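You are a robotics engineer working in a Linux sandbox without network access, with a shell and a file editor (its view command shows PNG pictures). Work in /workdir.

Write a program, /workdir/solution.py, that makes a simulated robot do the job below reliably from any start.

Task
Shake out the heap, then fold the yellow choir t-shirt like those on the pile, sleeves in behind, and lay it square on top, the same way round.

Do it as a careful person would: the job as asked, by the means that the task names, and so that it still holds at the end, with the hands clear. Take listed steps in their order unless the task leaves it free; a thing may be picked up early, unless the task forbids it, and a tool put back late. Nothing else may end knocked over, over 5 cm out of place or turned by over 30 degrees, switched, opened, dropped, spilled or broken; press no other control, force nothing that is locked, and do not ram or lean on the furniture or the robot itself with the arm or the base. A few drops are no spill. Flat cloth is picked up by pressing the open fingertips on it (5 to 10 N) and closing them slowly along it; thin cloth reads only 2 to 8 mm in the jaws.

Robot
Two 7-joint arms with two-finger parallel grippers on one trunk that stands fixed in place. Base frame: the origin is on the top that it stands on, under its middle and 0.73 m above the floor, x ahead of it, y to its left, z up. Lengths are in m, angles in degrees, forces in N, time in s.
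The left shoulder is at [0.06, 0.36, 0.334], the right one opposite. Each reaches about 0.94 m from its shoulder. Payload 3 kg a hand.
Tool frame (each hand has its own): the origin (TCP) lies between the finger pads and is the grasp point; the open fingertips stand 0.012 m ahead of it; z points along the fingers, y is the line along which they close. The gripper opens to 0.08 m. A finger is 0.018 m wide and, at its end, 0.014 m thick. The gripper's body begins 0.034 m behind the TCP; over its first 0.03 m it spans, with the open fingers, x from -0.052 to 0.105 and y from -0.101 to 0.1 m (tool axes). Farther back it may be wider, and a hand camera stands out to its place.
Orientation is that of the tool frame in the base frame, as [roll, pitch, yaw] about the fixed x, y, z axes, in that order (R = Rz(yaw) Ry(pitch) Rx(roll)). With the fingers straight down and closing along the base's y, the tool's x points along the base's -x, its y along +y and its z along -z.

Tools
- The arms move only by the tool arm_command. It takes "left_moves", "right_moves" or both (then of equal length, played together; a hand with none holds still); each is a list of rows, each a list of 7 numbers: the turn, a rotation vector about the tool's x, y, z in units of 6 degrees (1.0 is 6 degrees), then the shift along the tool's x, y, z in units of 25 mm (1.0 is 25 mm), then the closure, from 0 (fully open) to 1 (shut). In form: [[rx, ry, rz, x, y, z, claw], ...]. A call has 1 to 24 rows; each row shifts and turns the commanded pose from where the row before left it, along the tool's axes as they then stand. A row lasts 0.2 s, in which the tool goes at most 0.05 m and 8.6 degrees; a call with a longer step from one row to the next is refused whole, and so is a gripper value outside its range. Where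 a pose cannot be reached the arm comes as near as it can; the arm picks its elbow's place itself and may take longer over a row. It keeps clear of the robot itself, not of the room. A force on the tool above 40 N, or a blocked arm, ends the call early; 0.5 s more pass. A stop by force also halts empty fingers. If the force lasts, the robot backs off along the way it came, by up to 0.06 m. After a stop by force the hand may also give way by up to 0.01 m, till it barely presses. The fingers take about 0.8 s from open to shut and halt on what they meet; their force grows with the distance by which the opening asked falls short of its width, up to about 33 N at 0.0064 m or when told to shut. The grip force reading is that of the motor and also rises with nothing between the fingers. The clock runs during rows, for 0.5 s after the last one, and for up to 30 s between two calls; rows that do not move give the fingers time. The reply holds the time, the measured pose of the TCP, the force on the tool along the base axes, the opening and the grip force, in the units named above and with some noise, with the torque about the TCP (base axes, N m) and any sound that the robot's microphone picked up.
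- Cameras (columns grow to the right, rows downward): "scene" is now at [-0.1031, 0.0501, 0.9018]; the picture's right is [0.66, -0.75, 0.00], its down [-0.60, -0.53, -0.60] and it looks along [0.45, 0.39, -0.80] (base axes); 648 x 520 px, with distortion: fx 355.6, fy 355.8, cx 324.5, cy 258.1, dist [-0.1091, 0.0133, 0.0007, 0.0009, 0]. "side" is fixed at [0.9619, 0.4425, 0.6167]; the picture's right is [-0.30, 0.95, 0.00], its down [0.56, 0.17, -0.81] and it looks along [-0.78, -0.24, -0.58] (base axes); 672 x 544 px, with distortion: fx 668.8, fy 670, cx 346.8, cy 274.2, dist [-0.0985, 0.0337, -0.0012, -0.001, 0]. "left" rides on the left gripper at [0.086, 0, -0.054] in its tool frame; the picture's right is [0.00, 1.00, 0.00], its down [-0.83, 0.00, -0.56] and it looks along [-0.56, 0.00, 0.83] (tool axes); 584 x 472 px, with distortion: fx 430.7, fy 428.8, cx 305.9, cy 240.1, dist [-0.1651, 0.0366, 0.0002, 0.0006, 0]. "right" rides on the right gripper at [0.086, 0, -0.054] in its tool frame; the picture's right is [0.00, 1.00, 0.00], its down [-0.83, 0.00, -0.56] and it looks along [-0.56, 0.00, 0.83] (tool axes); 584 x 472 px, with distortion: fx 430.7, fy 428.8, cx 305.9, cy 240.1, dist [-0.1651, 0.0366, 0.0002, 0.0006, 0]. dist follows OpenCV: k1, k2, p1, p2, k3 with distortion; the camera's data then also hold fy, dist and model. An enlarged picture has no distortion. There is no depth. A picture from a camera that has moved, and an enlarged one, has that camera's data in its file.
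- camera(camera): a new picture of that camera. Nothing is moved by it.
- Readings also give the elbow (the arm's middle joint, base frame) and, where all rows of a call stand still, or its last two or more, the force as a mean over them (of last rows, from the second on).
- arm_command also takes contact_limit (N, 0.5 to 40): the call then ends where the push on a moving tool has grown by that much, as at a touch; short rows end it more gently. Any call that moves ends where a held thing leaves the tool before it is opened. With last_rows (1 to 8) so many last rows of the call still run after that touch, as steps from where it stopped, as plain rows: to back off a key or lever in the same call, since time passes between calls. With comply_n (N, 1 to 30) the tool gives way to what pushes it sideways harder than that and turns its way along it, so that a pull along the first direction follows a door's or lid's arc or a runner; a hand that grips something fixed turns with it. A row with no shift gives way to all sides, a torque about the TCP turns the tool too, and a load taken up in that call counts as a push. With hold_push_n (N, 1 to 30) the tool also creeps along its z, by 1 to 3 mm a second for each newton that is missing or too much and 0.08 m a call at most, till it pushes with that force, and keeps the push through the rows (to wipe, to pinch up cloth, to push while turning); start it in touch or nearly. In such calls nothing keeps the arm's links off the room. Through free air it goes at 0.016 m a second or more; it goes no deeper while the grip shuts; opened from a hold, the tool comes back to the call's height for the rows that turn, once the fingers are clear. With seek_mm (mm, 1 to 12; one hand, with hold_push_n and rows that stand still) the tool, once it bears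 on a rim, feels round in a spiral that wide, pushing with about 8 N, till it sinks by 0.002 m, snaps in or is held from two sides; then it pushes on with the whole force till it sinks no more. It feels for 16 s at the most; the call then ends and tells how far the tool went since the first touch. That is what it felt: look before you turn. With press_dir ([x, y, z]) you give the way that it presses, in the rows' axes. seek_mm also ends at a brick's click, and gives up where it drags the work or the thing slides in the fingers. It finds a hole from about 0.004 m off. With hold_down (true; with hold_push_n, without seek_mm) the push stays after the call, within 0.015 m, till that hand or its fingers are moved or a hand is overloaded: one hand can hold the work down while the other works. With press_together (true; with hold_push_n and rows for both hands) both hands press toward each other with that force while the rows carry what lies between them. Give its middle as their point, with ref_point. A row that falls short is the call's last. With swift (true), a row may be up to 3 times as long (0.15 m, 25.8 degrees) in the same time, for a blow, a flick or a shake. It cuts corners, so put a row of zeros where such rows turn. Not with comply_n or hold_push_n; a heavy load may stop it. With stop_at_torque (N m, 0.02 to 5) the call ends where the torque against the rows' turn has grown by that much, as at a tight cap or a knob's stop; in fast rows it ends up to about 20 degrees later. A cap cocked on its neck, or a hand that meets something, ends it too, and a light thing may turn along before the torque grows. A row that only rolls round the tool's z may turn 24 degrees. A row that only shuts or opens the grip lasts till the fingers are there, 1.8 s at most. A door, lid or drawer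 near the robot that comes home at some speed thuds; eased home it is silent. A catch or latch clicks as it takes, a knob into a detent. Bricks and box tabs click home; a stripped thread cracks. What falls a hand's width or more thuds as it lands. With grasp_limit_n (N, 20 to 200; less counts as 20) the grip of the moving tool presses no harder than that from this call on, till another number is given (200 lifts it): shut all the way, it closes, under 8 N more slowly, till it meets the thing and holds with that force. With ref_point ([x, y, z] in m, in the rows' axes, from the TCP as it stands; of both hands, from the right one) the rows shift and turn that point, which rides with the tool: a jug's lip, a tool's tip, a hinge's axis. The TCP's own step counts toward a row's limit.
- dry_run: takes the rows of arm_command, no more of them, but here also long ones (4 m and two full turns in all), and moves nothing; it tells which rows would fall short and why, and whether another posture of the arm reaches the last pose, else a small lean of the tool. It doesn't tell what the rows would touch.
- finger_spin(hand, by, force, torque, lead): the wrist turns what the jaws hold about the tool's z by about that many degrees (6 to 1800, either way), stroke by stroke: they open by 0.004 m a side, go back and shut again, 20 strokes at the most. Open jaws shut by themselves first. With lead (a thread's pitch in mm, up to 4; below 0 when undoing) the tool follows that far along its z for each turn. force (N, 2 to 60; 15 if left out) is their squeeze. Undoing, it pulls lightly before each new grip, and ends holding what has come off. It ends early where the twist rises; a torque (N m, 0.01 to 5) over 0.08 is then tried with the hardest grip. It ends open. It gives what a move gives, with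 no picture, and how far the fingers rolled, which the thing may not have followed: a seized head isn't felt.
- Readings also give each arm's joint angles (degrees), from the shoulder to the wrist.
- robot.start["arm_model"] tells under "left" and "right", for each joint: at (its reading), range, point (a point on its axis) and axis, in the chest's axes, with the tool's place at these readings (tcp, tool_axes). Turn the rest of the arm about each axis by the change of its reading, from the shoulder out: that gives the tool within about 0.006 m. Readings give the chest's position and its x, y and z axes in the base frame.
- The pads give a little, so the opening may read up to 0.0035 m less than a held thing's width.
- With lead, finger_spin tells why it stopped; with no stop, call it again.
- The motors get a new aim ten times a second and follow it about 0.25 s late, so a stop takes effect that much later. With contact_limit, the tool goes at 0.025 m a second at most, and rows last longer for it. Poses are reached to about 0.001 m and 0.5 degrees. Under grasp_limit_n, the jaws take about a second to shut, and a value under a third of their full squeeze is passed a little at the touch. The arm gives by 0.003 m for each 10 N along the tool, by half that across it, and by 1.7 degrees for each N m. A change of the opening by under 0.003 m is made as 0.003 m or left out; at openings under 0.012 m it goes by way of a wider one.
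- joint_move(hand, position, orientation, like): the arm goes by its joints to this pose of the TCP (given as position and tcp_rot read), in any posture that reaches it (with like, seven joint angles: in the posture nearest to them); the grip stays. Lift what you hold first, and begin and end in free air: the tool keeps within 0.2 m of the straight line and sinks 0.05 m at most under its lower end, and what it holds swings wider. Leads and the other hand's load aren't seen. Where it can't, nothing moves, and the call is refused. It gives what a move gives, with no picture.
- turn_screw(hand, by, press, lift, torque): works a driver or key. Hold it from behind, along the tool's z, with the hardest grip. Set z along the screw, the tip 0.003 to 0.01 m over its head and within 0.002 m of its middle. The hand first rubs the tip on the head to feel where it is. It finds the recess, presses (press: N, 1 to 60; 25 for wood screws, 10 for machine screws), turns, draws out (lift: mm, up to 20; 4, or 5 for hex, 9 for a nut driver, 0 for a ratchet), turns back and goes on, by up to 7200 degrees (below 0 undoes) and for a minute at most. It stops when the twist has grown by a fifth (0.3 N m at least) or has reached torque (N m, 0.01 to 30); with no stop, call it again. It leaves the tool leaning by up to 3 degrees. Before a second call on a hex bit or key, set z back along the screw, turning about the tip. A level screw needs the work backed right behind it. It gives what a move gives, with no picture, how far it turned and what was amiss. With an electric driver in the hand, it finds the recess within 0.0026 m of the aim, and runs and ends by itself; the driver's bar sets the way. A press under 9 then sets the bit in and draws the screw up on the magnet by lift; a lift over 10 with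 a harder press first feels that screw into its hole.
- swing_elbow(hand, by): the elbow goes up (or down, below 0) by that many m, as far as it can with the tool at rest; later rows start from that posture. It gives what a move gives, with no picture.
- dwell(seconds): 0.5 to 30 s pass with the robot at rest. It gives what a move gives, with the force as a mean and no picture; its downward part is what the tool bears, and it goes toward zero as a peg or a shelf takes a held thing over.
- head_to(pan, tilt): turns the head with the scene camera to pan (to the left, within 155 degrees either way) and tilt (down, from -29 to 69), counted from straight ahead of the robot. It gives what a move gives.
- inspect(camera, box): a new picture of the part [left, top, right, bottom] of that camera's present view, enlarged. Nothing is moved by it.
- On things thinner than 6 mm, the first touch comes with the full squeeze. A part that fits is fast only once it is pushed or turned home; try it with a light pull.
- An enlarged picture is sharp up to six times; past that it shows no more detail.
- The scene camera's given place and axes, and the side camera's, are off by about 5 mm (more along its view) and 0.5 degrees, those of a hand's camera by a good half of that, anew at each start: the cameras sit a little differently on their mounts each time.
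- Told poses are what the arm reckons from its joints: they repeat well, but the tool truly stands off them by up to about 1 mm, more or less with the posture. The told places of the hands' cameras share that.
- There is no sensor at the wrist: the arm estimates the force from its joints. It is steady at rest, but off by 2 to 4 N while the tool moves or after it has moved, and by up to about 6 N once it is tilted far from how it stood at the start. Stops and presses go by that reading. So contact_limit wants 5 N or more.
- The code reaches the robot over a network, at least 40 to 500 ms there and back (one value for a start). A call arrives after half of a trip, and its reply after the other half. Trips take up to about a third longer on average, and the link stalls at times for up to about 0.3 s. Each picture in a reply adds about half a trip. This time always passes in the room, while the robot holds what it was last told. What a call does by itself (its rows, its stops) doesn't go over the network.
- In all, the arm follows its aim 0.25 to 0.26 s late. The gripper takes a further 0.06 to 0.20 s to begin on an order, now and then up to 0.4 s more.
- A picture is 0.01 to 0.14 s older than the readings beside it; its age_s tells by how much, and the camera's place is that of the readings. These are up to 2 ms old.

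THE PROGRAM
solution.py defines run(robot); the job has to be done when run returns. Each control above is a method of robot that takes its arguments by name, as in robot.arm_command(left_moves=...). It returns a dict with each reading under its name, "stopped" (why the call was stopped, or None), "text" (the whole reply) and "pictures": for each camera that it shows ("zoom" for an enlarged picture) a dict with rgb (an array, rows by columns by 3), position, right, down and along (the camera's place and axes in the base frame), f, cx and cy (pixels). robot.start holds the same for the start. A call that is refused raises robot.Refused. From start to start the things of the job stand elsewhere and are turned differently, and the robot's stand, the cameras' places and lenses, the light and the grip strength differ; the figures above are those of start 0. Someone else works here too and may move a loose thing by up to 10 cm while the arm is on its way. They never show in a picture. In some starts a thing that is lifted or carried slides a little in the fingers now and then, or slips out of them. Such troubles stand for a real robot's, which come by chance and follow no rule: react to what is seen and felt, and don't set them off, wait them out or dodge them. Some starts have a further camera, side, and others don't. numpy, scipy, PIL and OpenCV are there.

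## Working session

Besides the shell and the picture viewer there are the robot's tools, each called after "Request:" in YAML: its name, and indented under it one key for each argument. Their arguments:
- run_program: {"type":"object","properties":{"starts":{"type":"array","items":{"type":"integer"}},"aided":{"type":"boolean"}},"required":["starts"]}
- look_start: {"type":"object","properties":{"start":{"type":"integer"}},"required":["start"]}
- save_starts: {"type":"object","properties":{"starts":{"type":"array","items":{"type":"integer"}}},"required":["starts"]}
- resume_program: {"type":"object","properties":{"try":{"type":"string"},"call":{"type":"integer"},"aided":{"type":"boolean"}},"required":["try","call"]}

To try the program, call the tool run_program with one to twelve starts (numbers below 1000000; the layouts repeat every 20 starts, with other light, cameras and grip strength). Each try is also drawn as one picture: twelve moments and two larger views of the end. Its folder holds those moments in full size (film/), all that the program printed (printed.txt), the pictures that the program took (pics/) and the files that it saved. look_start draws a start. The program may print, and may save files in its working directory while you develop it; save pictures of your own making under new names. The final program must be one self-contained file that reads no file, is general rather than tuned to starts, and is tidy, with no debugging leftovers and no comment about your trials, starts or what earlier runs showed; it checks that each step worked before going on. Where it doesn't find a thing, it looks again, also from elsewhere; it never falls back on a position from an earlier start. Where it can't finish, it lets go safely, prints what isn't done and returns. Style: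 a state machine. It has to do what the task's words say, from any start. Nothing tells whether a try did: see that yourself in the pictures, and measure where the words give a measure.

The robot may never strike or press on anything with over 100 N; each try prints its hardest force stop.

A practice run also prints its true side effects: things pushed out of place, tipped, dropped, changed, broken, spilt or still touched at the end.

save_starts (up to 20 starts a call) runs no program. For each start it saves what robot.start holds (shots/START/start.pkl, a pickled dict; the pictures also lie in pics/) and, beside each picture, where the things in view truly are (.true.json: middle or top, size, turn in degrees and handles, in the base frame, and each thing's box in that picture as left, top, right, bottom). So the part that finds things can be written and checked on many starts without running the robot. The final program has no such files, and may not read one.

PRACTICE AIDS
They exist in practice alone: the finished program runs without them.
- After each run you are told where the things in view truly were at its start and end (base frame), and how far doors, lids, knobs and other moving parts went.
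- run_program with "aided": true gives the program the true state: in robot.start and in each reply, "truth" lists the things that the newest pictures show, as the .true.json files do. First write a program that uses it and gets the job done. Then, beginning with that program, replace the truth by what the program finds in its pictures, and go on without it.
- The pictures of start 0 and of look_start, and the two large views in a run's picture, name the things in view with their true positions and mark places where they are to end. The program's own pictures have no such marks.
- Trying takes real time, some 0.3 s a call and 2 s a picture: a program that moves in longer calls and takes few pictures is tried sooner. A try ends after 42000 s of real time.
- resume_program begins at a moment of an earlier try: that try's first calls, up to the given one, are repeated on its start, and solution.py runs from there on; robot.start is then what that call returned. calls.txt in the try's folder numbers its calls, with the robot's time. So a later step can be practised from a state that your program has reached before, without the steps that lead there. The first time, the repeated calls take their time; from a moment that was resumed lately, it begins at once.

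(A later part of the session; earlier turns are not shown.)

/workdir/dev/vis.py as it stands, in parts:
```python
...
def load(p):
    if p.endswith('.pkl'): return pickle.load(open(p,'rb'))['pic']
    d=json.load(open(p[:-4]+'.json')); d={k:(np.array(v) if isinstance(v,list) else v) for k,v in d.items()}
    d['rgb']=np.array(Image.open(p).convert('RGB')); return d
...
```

View /workdir/dev/v.png

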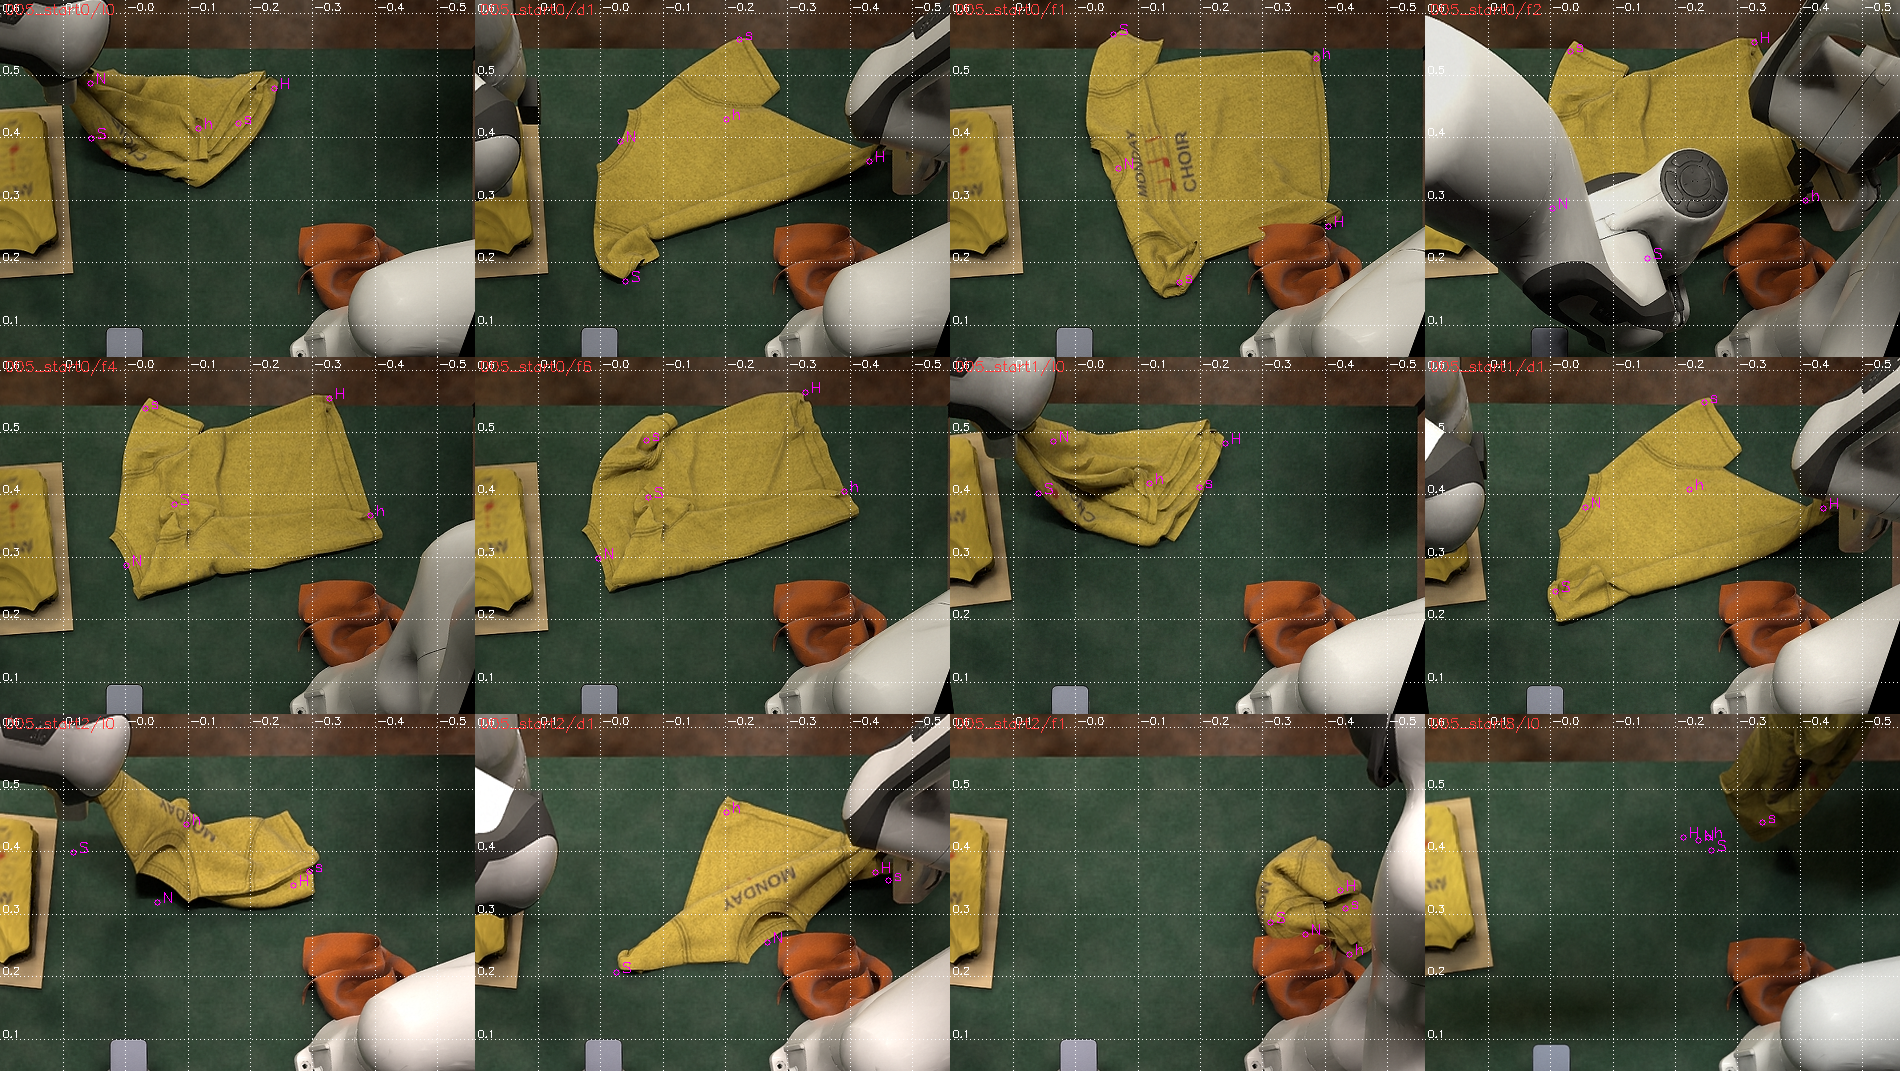

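View /workdir/start0/pics/000_scene.png

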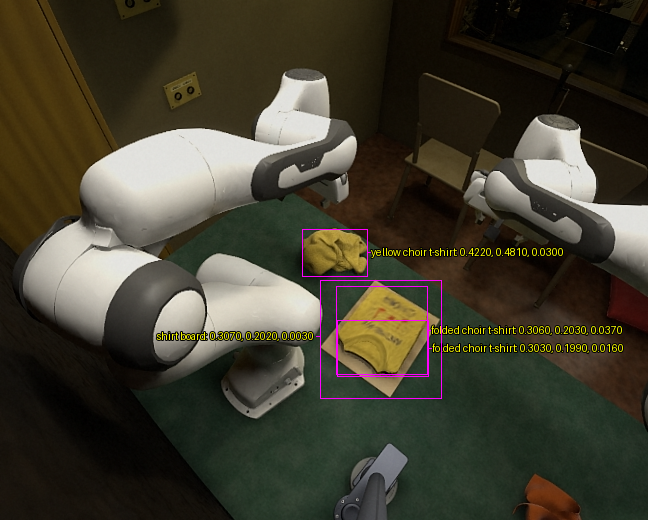

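```bash
cd /workdir; for s in 1 2 3 6 8; do echo == $s; grep -E "open'|touch|shut| up\]|STOP|short" runs/005_start$s/log.txt | cut -c1-215; done; cat dev/e3.py | head -60; python3 - <<'E'
import json
for n in range(20):
    T=json.load(open(f'/workdir/shots/{n}/pics/000_scene.true.json'))['things']
    print(n,[(t['name'][:6],t['centre'],t.get('top_z'),t.get('yaw')) for t in T if t['name'][:3] in('yel','fol')][:3])
E
```

```text
== 1
{'open': 0.025, 'z': 0.013, 'n': 3, 'pin': False, 'inn': 0.016}
[g1 touch] t=8.0 real=69 stop=None | l p=[0.4321, 0.3789, 0.0206] F=[-0.9, 0.3, 1.7] gap=0.0496 ex=0.241 | r p=[0.4693, -0.4198, 0.25] F=[0.4, 1.1, 0.4] gap=0.0562 ex=0.044
[g1 shut] t=16.8 real=441 stop=None | l p=[0.4327, 0.3802, 0.0164] F=[0.0, -1.7, 5.7] gap=0.0052 ex=0.2449 | r p=[0.4692, -0.4198, 0.25] F=[0.4, 0.9, 0.5] gap=0.0562 ex=0.044
[g2 touch] t=31.1 real=933 stop=None | l p=[0.4012, 0.0775, 0.2153] F=[0.8, 0.9, -0.3] gap=0.0052 ex=0.0799 | r p=[0.4788, -0.2247, 0.0161] F=[-1.5, -0.5, 7.9] gap=0.0252 ex=0.251
[g2 shut] t=33.8 real=1022 stop=None | l p=[0.4012, 0.0775, 0.2152] F=[0.9, 0.8, -0.3] gap=0.0052 ex=0.0799 | r p=[0.4782, -0.224, 0.0164] F=[1.9, 2.2, 8.1] gap=0.0022 ex=0.251
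[g2 up] t=35.4 real=1054 stop=None | l p=[0.4012, 0.0775, 0.2152] F=[0.6, 0.7, -0.2] gap=0.0052 ex=0.0799 | r p=[0.4762, -0.226, 0.0632] F=[0.1, 0.5, 0.3] gap=0.0022 ex=0.2121
[g3 touch] t=52.1 real=1378 stop=None | l p=[0.5273, -0.241, 0.0169] F=[-0.6, 2.0, 8.3] gap=0.0244 ex=0.2839 | r p=[0.3594, -0.4335, 0.0714] F=[0.2, 1.1, 0.1] gap=0.0019 ex=0.148
[g3 shut] t=59.1 real=1511 stop=None | l p=[0.5263, -0.2426, 0.0158] F=[0.1, 1.9, 6.2] gap=0.0 ex=0.2831 | r p=[0.3594, -0.4335, 0.0714] F=[0.2, 1.0, -0.1] gap=0.0019 ex=0.148
[g3 up] t=60.7 real=1537 stop=None | l p=[0.5261, -0.2421, 0.0622] F=[-0.6, -0.8, -0.4] gap=0.0 ex=0.279 | r p=[0.3595, -0.4335, 0.0713] F=[0.2, 1.1, -0.1] gap=0.0019 ex=0.148
== 2
{'open': 0.045, 'z': 0.013, 'n': 5, 'pin': False, 'inn': 0.008}
[g1 touch] t=8.0 real=70 stop=None | l p=[0.4174, 0.5614, 0.0202] F=[2.8, 1.1, 2.1] gap=0.0497 ex=0.2431 | r p=[0.4692, -0.42, 0.2503] F=[1.1, 0.3, 0.7] gap=0.0556 ex=0.0429
[g1 shut] t=13.2 real=297 stop=None | l p=[0.4185, 0.5594, 0.0167] F=[0.6, 2.0, 9.8] gap=0.0039 ex=0.246 | r p=[0.4692, -0.4199, 0.2502] F=[1.1, 0.1, 0.8] gap=0.0556 ex=0.0429
[g2 touch] t=27.8 real=837 stop=None | l p=[0.3976, 0.0641, 0.2072] F=[1.3, 2.3, 1.6] gap=0.0038 ex=0.08 | r p=[0.3523, -0.2639, 0.0187] F=[-3.0, -0.6, 18.4] gap=0.044 ex=0.2171
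[g2 shut] t=30.9 real=1001 stop=None | l p=[0.3976, 0.0641, 0.2071] F=[1.4, 2.3, 1.5] gap=0.0038 ex=0.08 | r p=[0.3512, -0.2621, 0.0198] F=[3.7, -1.0, 11.3] gap=0.0055 ex=0.2131
[g2 up] t=32.4 real=1047 stop=None | l p=[0.3975, 0.0641, 0.2071] F=[2.5, 1.5, 0.5] gap=0.0038 ex=0.08 | r p=[0.3499, -0.2619, 0.0663] F=[1.0, -0.2, -0.2] gap=0.0055 ex=0.1439
   short left [0.358, -0.455, 0.14] [0.335, -0.249, 0.159] 21.149 ['left hand out of reach, approached as far as the arm can: row 4 (row 4: the arm would meet the other arm; short by 0.015 m and 2.0 degrees)']
   short left [0.358, -0.455, 0.013] [0.342, -0.226, 0.034] 21.149 []
[g3 touch] t=48.9 real=1405 stop=None | l p=[0.3415, -0.2263, 0.0344] F=[1.4, 1.7, -0.1] gap=0.0448 ex=0.2359 | r p=[0.36, -0.4256, 0.0708] F=[1.1, -0.3, 0.4] gap=0.0053 ex=0.149
   short left [0.356, -0.453, 0.011] [0.341, -0.224, 0.032] 21.143 []
[g3 shut] t=51.5 real=1462 stop=None | l p=[0.3408, -0.2237, 0.0325] F=[0.9, 1.3, -0.4] gap=0.0025 ex=0.2359 | r p=[0.36, -0.4255, 0.0708] F=[1.2, -0.2, 0.3] gap=0.0053 ex=0.149
   short left [0.356, -0.453, 0.061] [0.337, -0.232, 0.082] 21.149 []
[g3 up] t=52.8 real=1491 stop=None | l p=[0.3371, -0.2317, 0.0815] F=[-0.8, -0.2, -0.2] gap=0.0025 ex=0.2261 | r p=[0.36, -0.4256, 0.0708] F=[1.3, -0.5, 0.5] gap=0.0053 ex=0.149
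   short left [0.575, -0.039, 0.48] [0.487, -0.039, 0.436] 15.409 ['stopped in row 11 (left hand): the held thing left the tool; the commanded pose is now the measured one']
   short right [0.646, -0.304, 0.4] [0.491, -0.357, 0.324] 3.803 ['stopped in row 11 (left hand): the held thing left the tool; the commanded pose is now the measured one']
STOPPED stopped in row 11 (left hand): the held thing left the tool; the commanded pose is now the measured one
[a up] t=55.7 real=1556 stop=stopped in row 11 (left hand): the held thing left the tool; the commanded pose is now the measured one | l p=[0.4871, -0.0392, 0.4358] F=[0.3, 1.7, 0.3] gap=0.0 ex=0.139 | r p=[0.4909, 
   short left [0.281, -0.334, 0.14] [0.312, -0.185, 0.169] 0.786 ['left hand out of reach, approached as far as the arm can: row 5 (row 5: the arm would meet the other arm; short by 0.059 m and 0.0 degrees)']
   short right [0.326, -0.416, 0.14] [0.341, -0.444, 0.149] 1.233 ['left hand out of reach, approached as far as the arm can: row 5 (row 5: the arm would meet the other arm; short by 0.059 m and 0.0 degrees)']
   short left [0.281, -0.334, 0.013] [0.313, -0.184, 0.042] 0.622 []
   short right [0.326, -0.416, 0.013] [0.343, -0.444, 0.022] 1.186 []
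[g4 touch] t=73.0 real=1847 stop=None | l p=[0.3127, -0.1843, 0.042] F=[2.7, 0.5, 0.5] gap=0.0442 ex=0.2297 | r p=[0.3433, -0.4435, 0.0221] F=[-0.3, 1.1, 1.0] gap=0.044 ex=0.2238
   short left [0.282, -0.336, 0.011] [0.313, -0.187, 0.04] 0.622 []
   short right [0.327, -0.419, 0.011] [0.343, -0.447, 0.02] 1.231 []
[g4 shut] t=75.8 real=1892 stop=None | l p=[0.313, -0.1867, 0.0401] F=[1.2, 0.1, -0.3] gap=0.0 ex=0.23 | r p=[0.3434, -0.447, 0.0204] F=[0.6, 0.7, 1.2] gap=0.0 ex=0.228
   short left [0.282, -0.336, 0.061] [0.313, -0.187, 0.09] 0.642 []
   short right [0.327, -0.419, 0.061] [0.342, -0.446, 0.07] 1.231 []
[g4 up] t=77.4 real=1905 stop=None | l p=[0.313, -0.1867, 0.0898] F=[1.6, 2.2, -1.8] gap=0.0 ex=0.2179 | r p=[0.3422, -0.4461, 0.0702] F=[1.5, -0.1, 0.3] gap=0.0 ex=0.1631
== 3
{'open': 0.03, 'z': 0.013, 'n': 4, 'pin': True, 'inn': 0.004}
[g1 touch] t=8.1 real=73 stop=None | l p=[0.3944, 0.5542, 0.0196] F=[-0.3, 0.2, 0.2] gap=0.0499 ex=0.2299 | r p=[0.4699, -0.4202, 0.2498] F=[0.5, -0.2, -3.0] gap=0.055 ex=0.046
[g1 shut] t=16.5 real=454 stop=None | l p=[0.3954, 0.5528, 0.0163] F=[-0.3, 2.4, 6.7] gap=0.0067 ex=0.2329 | r p=[0.4699, -0.4203, 0.2498] F=[0.5, -0.3, -3.0] gap=0.055 ex=0.046
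   short left [0.4, -0.003, 0.167] [0.397, -0.253, 0.438] 17.735 ['left hand out of reach, approached as far as the arm can: row 6 (row 6: the arm would meet the other arm; short by 0.029 m and 1.0 degrees)']
[g2 touch] t=30.0 real=1006 stop=None | l p=[0.398, -0.2532, 0.4391] F=[-0.6, -1.2, 0.5] gap=0.0061 ex=0.202 | r p=[0.4458, -0.3333, 0.0127] F=[-0.2, 0.3, -1.9] gap=0.0301 ex=0.2271
   short right [0.461, -0.336, 0.011] [0.447, -0.334, 0.013] 0.104 ['stopped in row 2 (right hand): the force on the tool passed its limit at 40 N (the readings are from after the stop); the commanded pose is now th
STOPPED stopped in row 2 (right hand): the force on the tool passed its limit at 40 N (the readings are from after the stop); the commanded pose is now the measured one
[g2 shut] t=30.9 real=1027 stop=stopped in row 2 (right hand): the force on the tool passed its limit at 40 N (the readings are from after the stop); the commanded pose is now the measured one | l p=[0.3979, -0.2531
[g2 up] t=32.1 real=1053 stop=None | l p=[0.3979, -0.2531, 0.4391] F=[-0.7, -1.2, 0.1] gap=0.0061 ex=0.202 | r p=[0.4468, -0.3335, 0.0625] F=[-0.1, -0.3, -3.4] gap=0.0 ex=0.1891
== 6
{'open': 0.045, 'z': 0.013, 'n': 5, 'pin': True, 'inn': 0.004}
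[g1 touch] t=8.9 real=78 stop=None | l p=[0.4554, 0.3853, 0.0207] F=[-0.6, -0.3, -0.2] gap=0.0505 ex=0.2468 | r p=[0.4708, -0.419, 0.2501] F=[0.6, 0.1, 0.2] gap=0.0559 ex=0.045
[g1 shut] t=12.4 real=249 stop=None | l p=[0.455, 0.3878, 0.0157] F=[0.9, -1.9, 7.2] gap=0.0053 ex=0.2509 | r p=[0.4708, -0.419, 0.2501] F=[0.5, 0.1, 0.2] gap=0.0559 ex=0.045
   short left [0.4, 0.01, 0.175] [0.401, -0.257, 0.436] 17.677 ['left hand out of reach, approached as far as the arm can: row 6 (row 6: the arm would meet the other arm; short by 0.01 m and 0.0 degrees)']
== 8
{'open': 0.04, 'z': 0.013, 'n': 2, 'pin': False, 'inn': 0.016}
[g1 touch] t=8.0 real=71 stop=None | l p=[0.394, 0.5544, 0.0202] F=[-0.5, -0.6, 0.2] gap=0.0502 ex=0.2311 | r p=[0.4703, -0.4202, 0.2494] F=[0.1, -1.4, -0.6] gap=0.0551 ex=0.047
[g1 shut] t=15.6 real=356 stop=None | l p=[0.3953, 0.5532, 0.0156] F=[-1.8, 0.5, 7.2] gap=0.0073 ex=0.2351 | r p=[0.4702, -0.4202, 0.2494] F=[0.1, -1.4, -0.6] gap=0.0551 ex=0.047
   short left [0.4, 0.009, 0.175] [0.4, -0.256, 0.445] 17.944 ['left hand out of reach, approached as far as the arm can: row 6 (row 6: the arm would meet the other arm; short by 0.024 m and 1.0 degrees)']
[g2 touch] t=29.2 real=861 stop=None | l p=[0.4001, -0.2554, 0.4452] F=[0.5, 0.2, -1.8] gap=0.0053 ex=0.199 | r p=[0.4618, -0.3416, 0.0125] F=[0.8, -0.5, 2.8] gap=0.0399 ex=0.2269
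[g2 shut] t=30.8 real=907 stop=None | l p=[0.4001, -0.2554, 0.4452] F=[0.6, 0.2, -1.8] gap=0.0053 ex=0.199 | r p=[0.4624, -0.3401, 0.0126] F=[0.5, -2.1, 5.6] gap=0.0 ex=0.228
[g2 up] t=31.9 real=942 stop=None | l p=[0.4, -0.2555, 0.4451] F=[-0.7, 0.4, -1.5] gap=0.0053 ex=0.199 | r p=[0.462, -0.3399, 0.0604] F=[0.0, -1.6, 0.8] gap=0.0 ex=0.194

def hang_length(b, pic, h):
    p = b.pos(h)
    Z, Y = np.meshgrid(np.arange(p[2], -0.05, -0.004), np.arange(p[1] - 0.17, min(p[1] + 0.17, 0.04), 0.004), indexing="ij")
    m = biggest(plane_mask(pic, np.stack([np.full_like(Z, p[0]), Y, Z], -1)))
    return p[2] - Z[m].min() if m.any() else 0.0

def find_tip(pic, sgn, ymax):
    X, Y = np.meshgrid(np.arange(0.12, 0.60, 0.002), np.arange(-0.55, ymax, 0.002), indexing="ij")
    m = biggest(plane_mask(pic, np.stack([X, Y, np.full_like(X, 0.006)], -1)))
    P = np.stack([X[m], Y[m]], -1)
    s = P[:, 1] * sgn
    tip = P[s > s.max() - 0.004].mean(0)
    near = P[np.linalg.norm(P - tip, axis=1) < 0.05].mean(0)
    d = (tip - near) / np.linalg.norm(tip - near)
    return tip, d

def pinch(b, h, xy, yaw, V):
    c0 = 1 - V["open"] / 0.08
    R = down(yaw)
    P = lambda z: np.array([xy[0], xy[1], z])
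    b.go(**{h: [(P(0.08), R, c0), (P(0.03), R, c0)]})
    if V["mode"] == "push":
        b.go(step=0.01, **{h: (P(0.016), R, c0)})
        st(b, "touch")
        b.play({h: [(b.pos(h), b.rot(h), c) for c in [c0] * 3 + list(np.linspace(c0, 1, 7)[1:])]}, hold_push_n=7)
    else:
        b.go(step=0.01, **{h: (P(V["z"]), R, c0)})
        st(b, "touch")
        b.play({h: [(P(V["z"]), R, c) for c in np.linspace(c0, 1, V["n"] + 1)[1:]]})
    st(b, "pinched")

def shake(b, hs, amp=0.09, n=2):
    paths = {}
    for h in hs:
        p, R = b.pos(h), b.rot(h)
        paths[h] = [(p + [0, 0, dz], R, 1.0) for dz in [-amp, -amp, 0, 0] * n]
    b.play(paths, swift=True)

def fold_yaw(yaw, centre):
    return (yaw - centre + 90) % 180 - 90 + centre

def run(robot):
    b = Bot(robot)
    x0 = round(robot.start["left_position"][0], 3)
    V = {0.331: dict(mode="push", open=0.05, pair="sleeve"), 0.449: dict(mode="pos", open=0.05, z=0.011, n=6, pair="sleeve"),
         0.364: dict(mode="pos", open=0.03, z=0.011, n=4, pair="sleeve"), 0.372: dict(mode="push", open=0.03, pair="hem"),
         0.414: dict(mode="pos", open=0.07, z=0.011, n=6, pair="hem"), 0.398: dict(mode="pos", open=0.04, z=0.012, n=2, pair="hem")}[x0]
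    log(V)
    T = things(robot.start)
    heap = [t for t in T if t["name"].startswith("yellow")][0]
    pile = [t for t in T if t["name"].startswith("folded")][0]
    ymax = pile["centre"][1] - 0.125
    c = heap["centre"]
    b.head(0, 56)
    b.go(left=([c[0], c[1], 0.16], down(0), 0.3), right=([0.45, -0.42, 0.3], down(0), 0.3))
    b.go(left=[([c[0], c[1], 0.058], None, 0.3), ([c[0], c[1], 0.058], None, 1.0)])
    st(b, "G1")
    p = np.array([0.40, -0.17, 0.68])
    b.go(left=[([c[0], 0.42, 0.55], None), (p, outward("left", p, 40, -45))], step=0.1, turn=12, kw=dict(swift=True))
0 [('yellow', [0.422, 0.481, 0.03], 0.09, None), ('folded', [0.306, 0.203, 0.037], None, 95.0), ('folded', [0.303, 0.199, 0.016], None, 93.0)]
1 [('yellow', [0.422, 0.481, 0.03], 0.09, None), ('folded', [0.349, 0.22, 0.037], None, 98.0), ('folded', [0.346, 0.213, 0.016], None, 96.0)]
2 [('yellow', [0.428, 0.459, 0.03], 0.09, None), ('folded', [0.319, 0.236, 0.037], None, 85.0), ('folded', [0.318, 0.239, 0.016], None, 84.0)]
3 [('yellow', [0.42, 0.464, 0.033], 0.115, None), ('folded', [0.376, 0.177, 0.037], None, 94.0), ('folded', [0.372, 0.174, 0.016], None, 92.0)]
4 [('yellow', [0.428, 0.459, 0.03], 0.09, None), ('folded', [0.32, 0.184, 0.037], None, 96.0), ('folded', [0.316, 0.179, 0.016], None, 95.0)]
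5 [('yellow', [0.428, 0.459, 0.03], 0.09, None), ('folded', [0.333, 0.164, 0.037], None, 68.0), ('folded', [0.333, 0.161, 0.016], None, 67.0)]
6 [('yellow', [0.43, 0.476, 0.033], 0.115, None), ('folded', [0.359, 0.227, 0.037], None, 100.0), ('folded', [0.356, 0.22, 0.016], None, 98.0)]
7 [('yellow', [0.428, 0.459, 0.03], 0.09, None), ('folded', [0.328, 0.175, 0.037], None, 108.0), ('folded', [0.327, 0.171, 0.016], None, 107.0)]
8 [('yellow', [0.42, 0.464, 0.033], 0.115, None), ('folded', [0.335, 0.221, 0.037], None, 98.0), ('folded', [0.332, 0.214, 0.016], None, 97.0)]
9 [('yellow', [0.422, 0.481, 0.03], 0.09, None), ('folded', [0.344, 0.186, 0.037], None, 99.0), ('folded', [0.341, 0.178, 0.016], None, 97.0)]
10 [('yellow', [0.43, 0.476, 0.033], 0.115, None), ('folded', [0.298, 0.225, 0.037], None, 93.0), ('folded', [0.294, 0.222, 0.016], None, 92.0)]
11 [('yellow', [0.422, 0.481, 0.03], 0.09, None), ('folded', [0.342, 0.219, 0.037], None, 96.0), ('folded', [0.338, 0.214, 0.016], None, 95.0)]
12 [('yellow', [0.42, 0.464, 0.033], 0.115, None), ('folded', [0.324, 0.22, 0.037], None, 75.0), ('folded', [0.324, 0.222, 0.016], None, 74.0)]
13 [('yellow', [0.428, 0.459, 0.03], 0.09, None), ('folded', [0.319, 0.182, 0.037], None, 68.0), ('folded', [0.319, 0.178, 0.016], None, 67.0)]
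14 [('yellow', [0.43, 0.476, 0.033], 0.115, None), ('folded', [0.34, 0.219, 0.037], None, 80.0), ('folded', [0.339, 0.224, 0.016], None, 79.0)]
15 [('yellow', [0.43, 0.476, 0.033], 0.115, None), ('folded', [0.324, 0.203, 0.037], None, 103.0), ('folded', [0.321, 0.196, 0.016], None, 102.0)]
16 [('yellow', [0.43, 0.476, 0.033], 0.115, None), ('folded', [0.326, 0.176, 0.037], None, 78.0), ('folded', [0.325, 0.18, 0.016], None, 77.0)]
17 [('yellow', [0.422, 0.481, 0.03], 0.09, None), ('folded', [0.336, 0.208, 0.037], None, 77.0), ('folded', [0.335, 0.211, 0.016], None, 76.0)]
18 [('yellow', [0.422, 0.481, 0.03], 0.09, None), ('folded', [0.285, 0.187, 0.037], None, 85.0), ('folded', [0.284, 0.191, 0.016], None, 83.0)]
19 [('yellow', [0.422, 0.481, 0.03], 0.09, None), ('folded', [0.295, 0.196, 0.037], None, 80.0), ('folded', [0.294, 0.202, 0.016], None, 79.0)]
```

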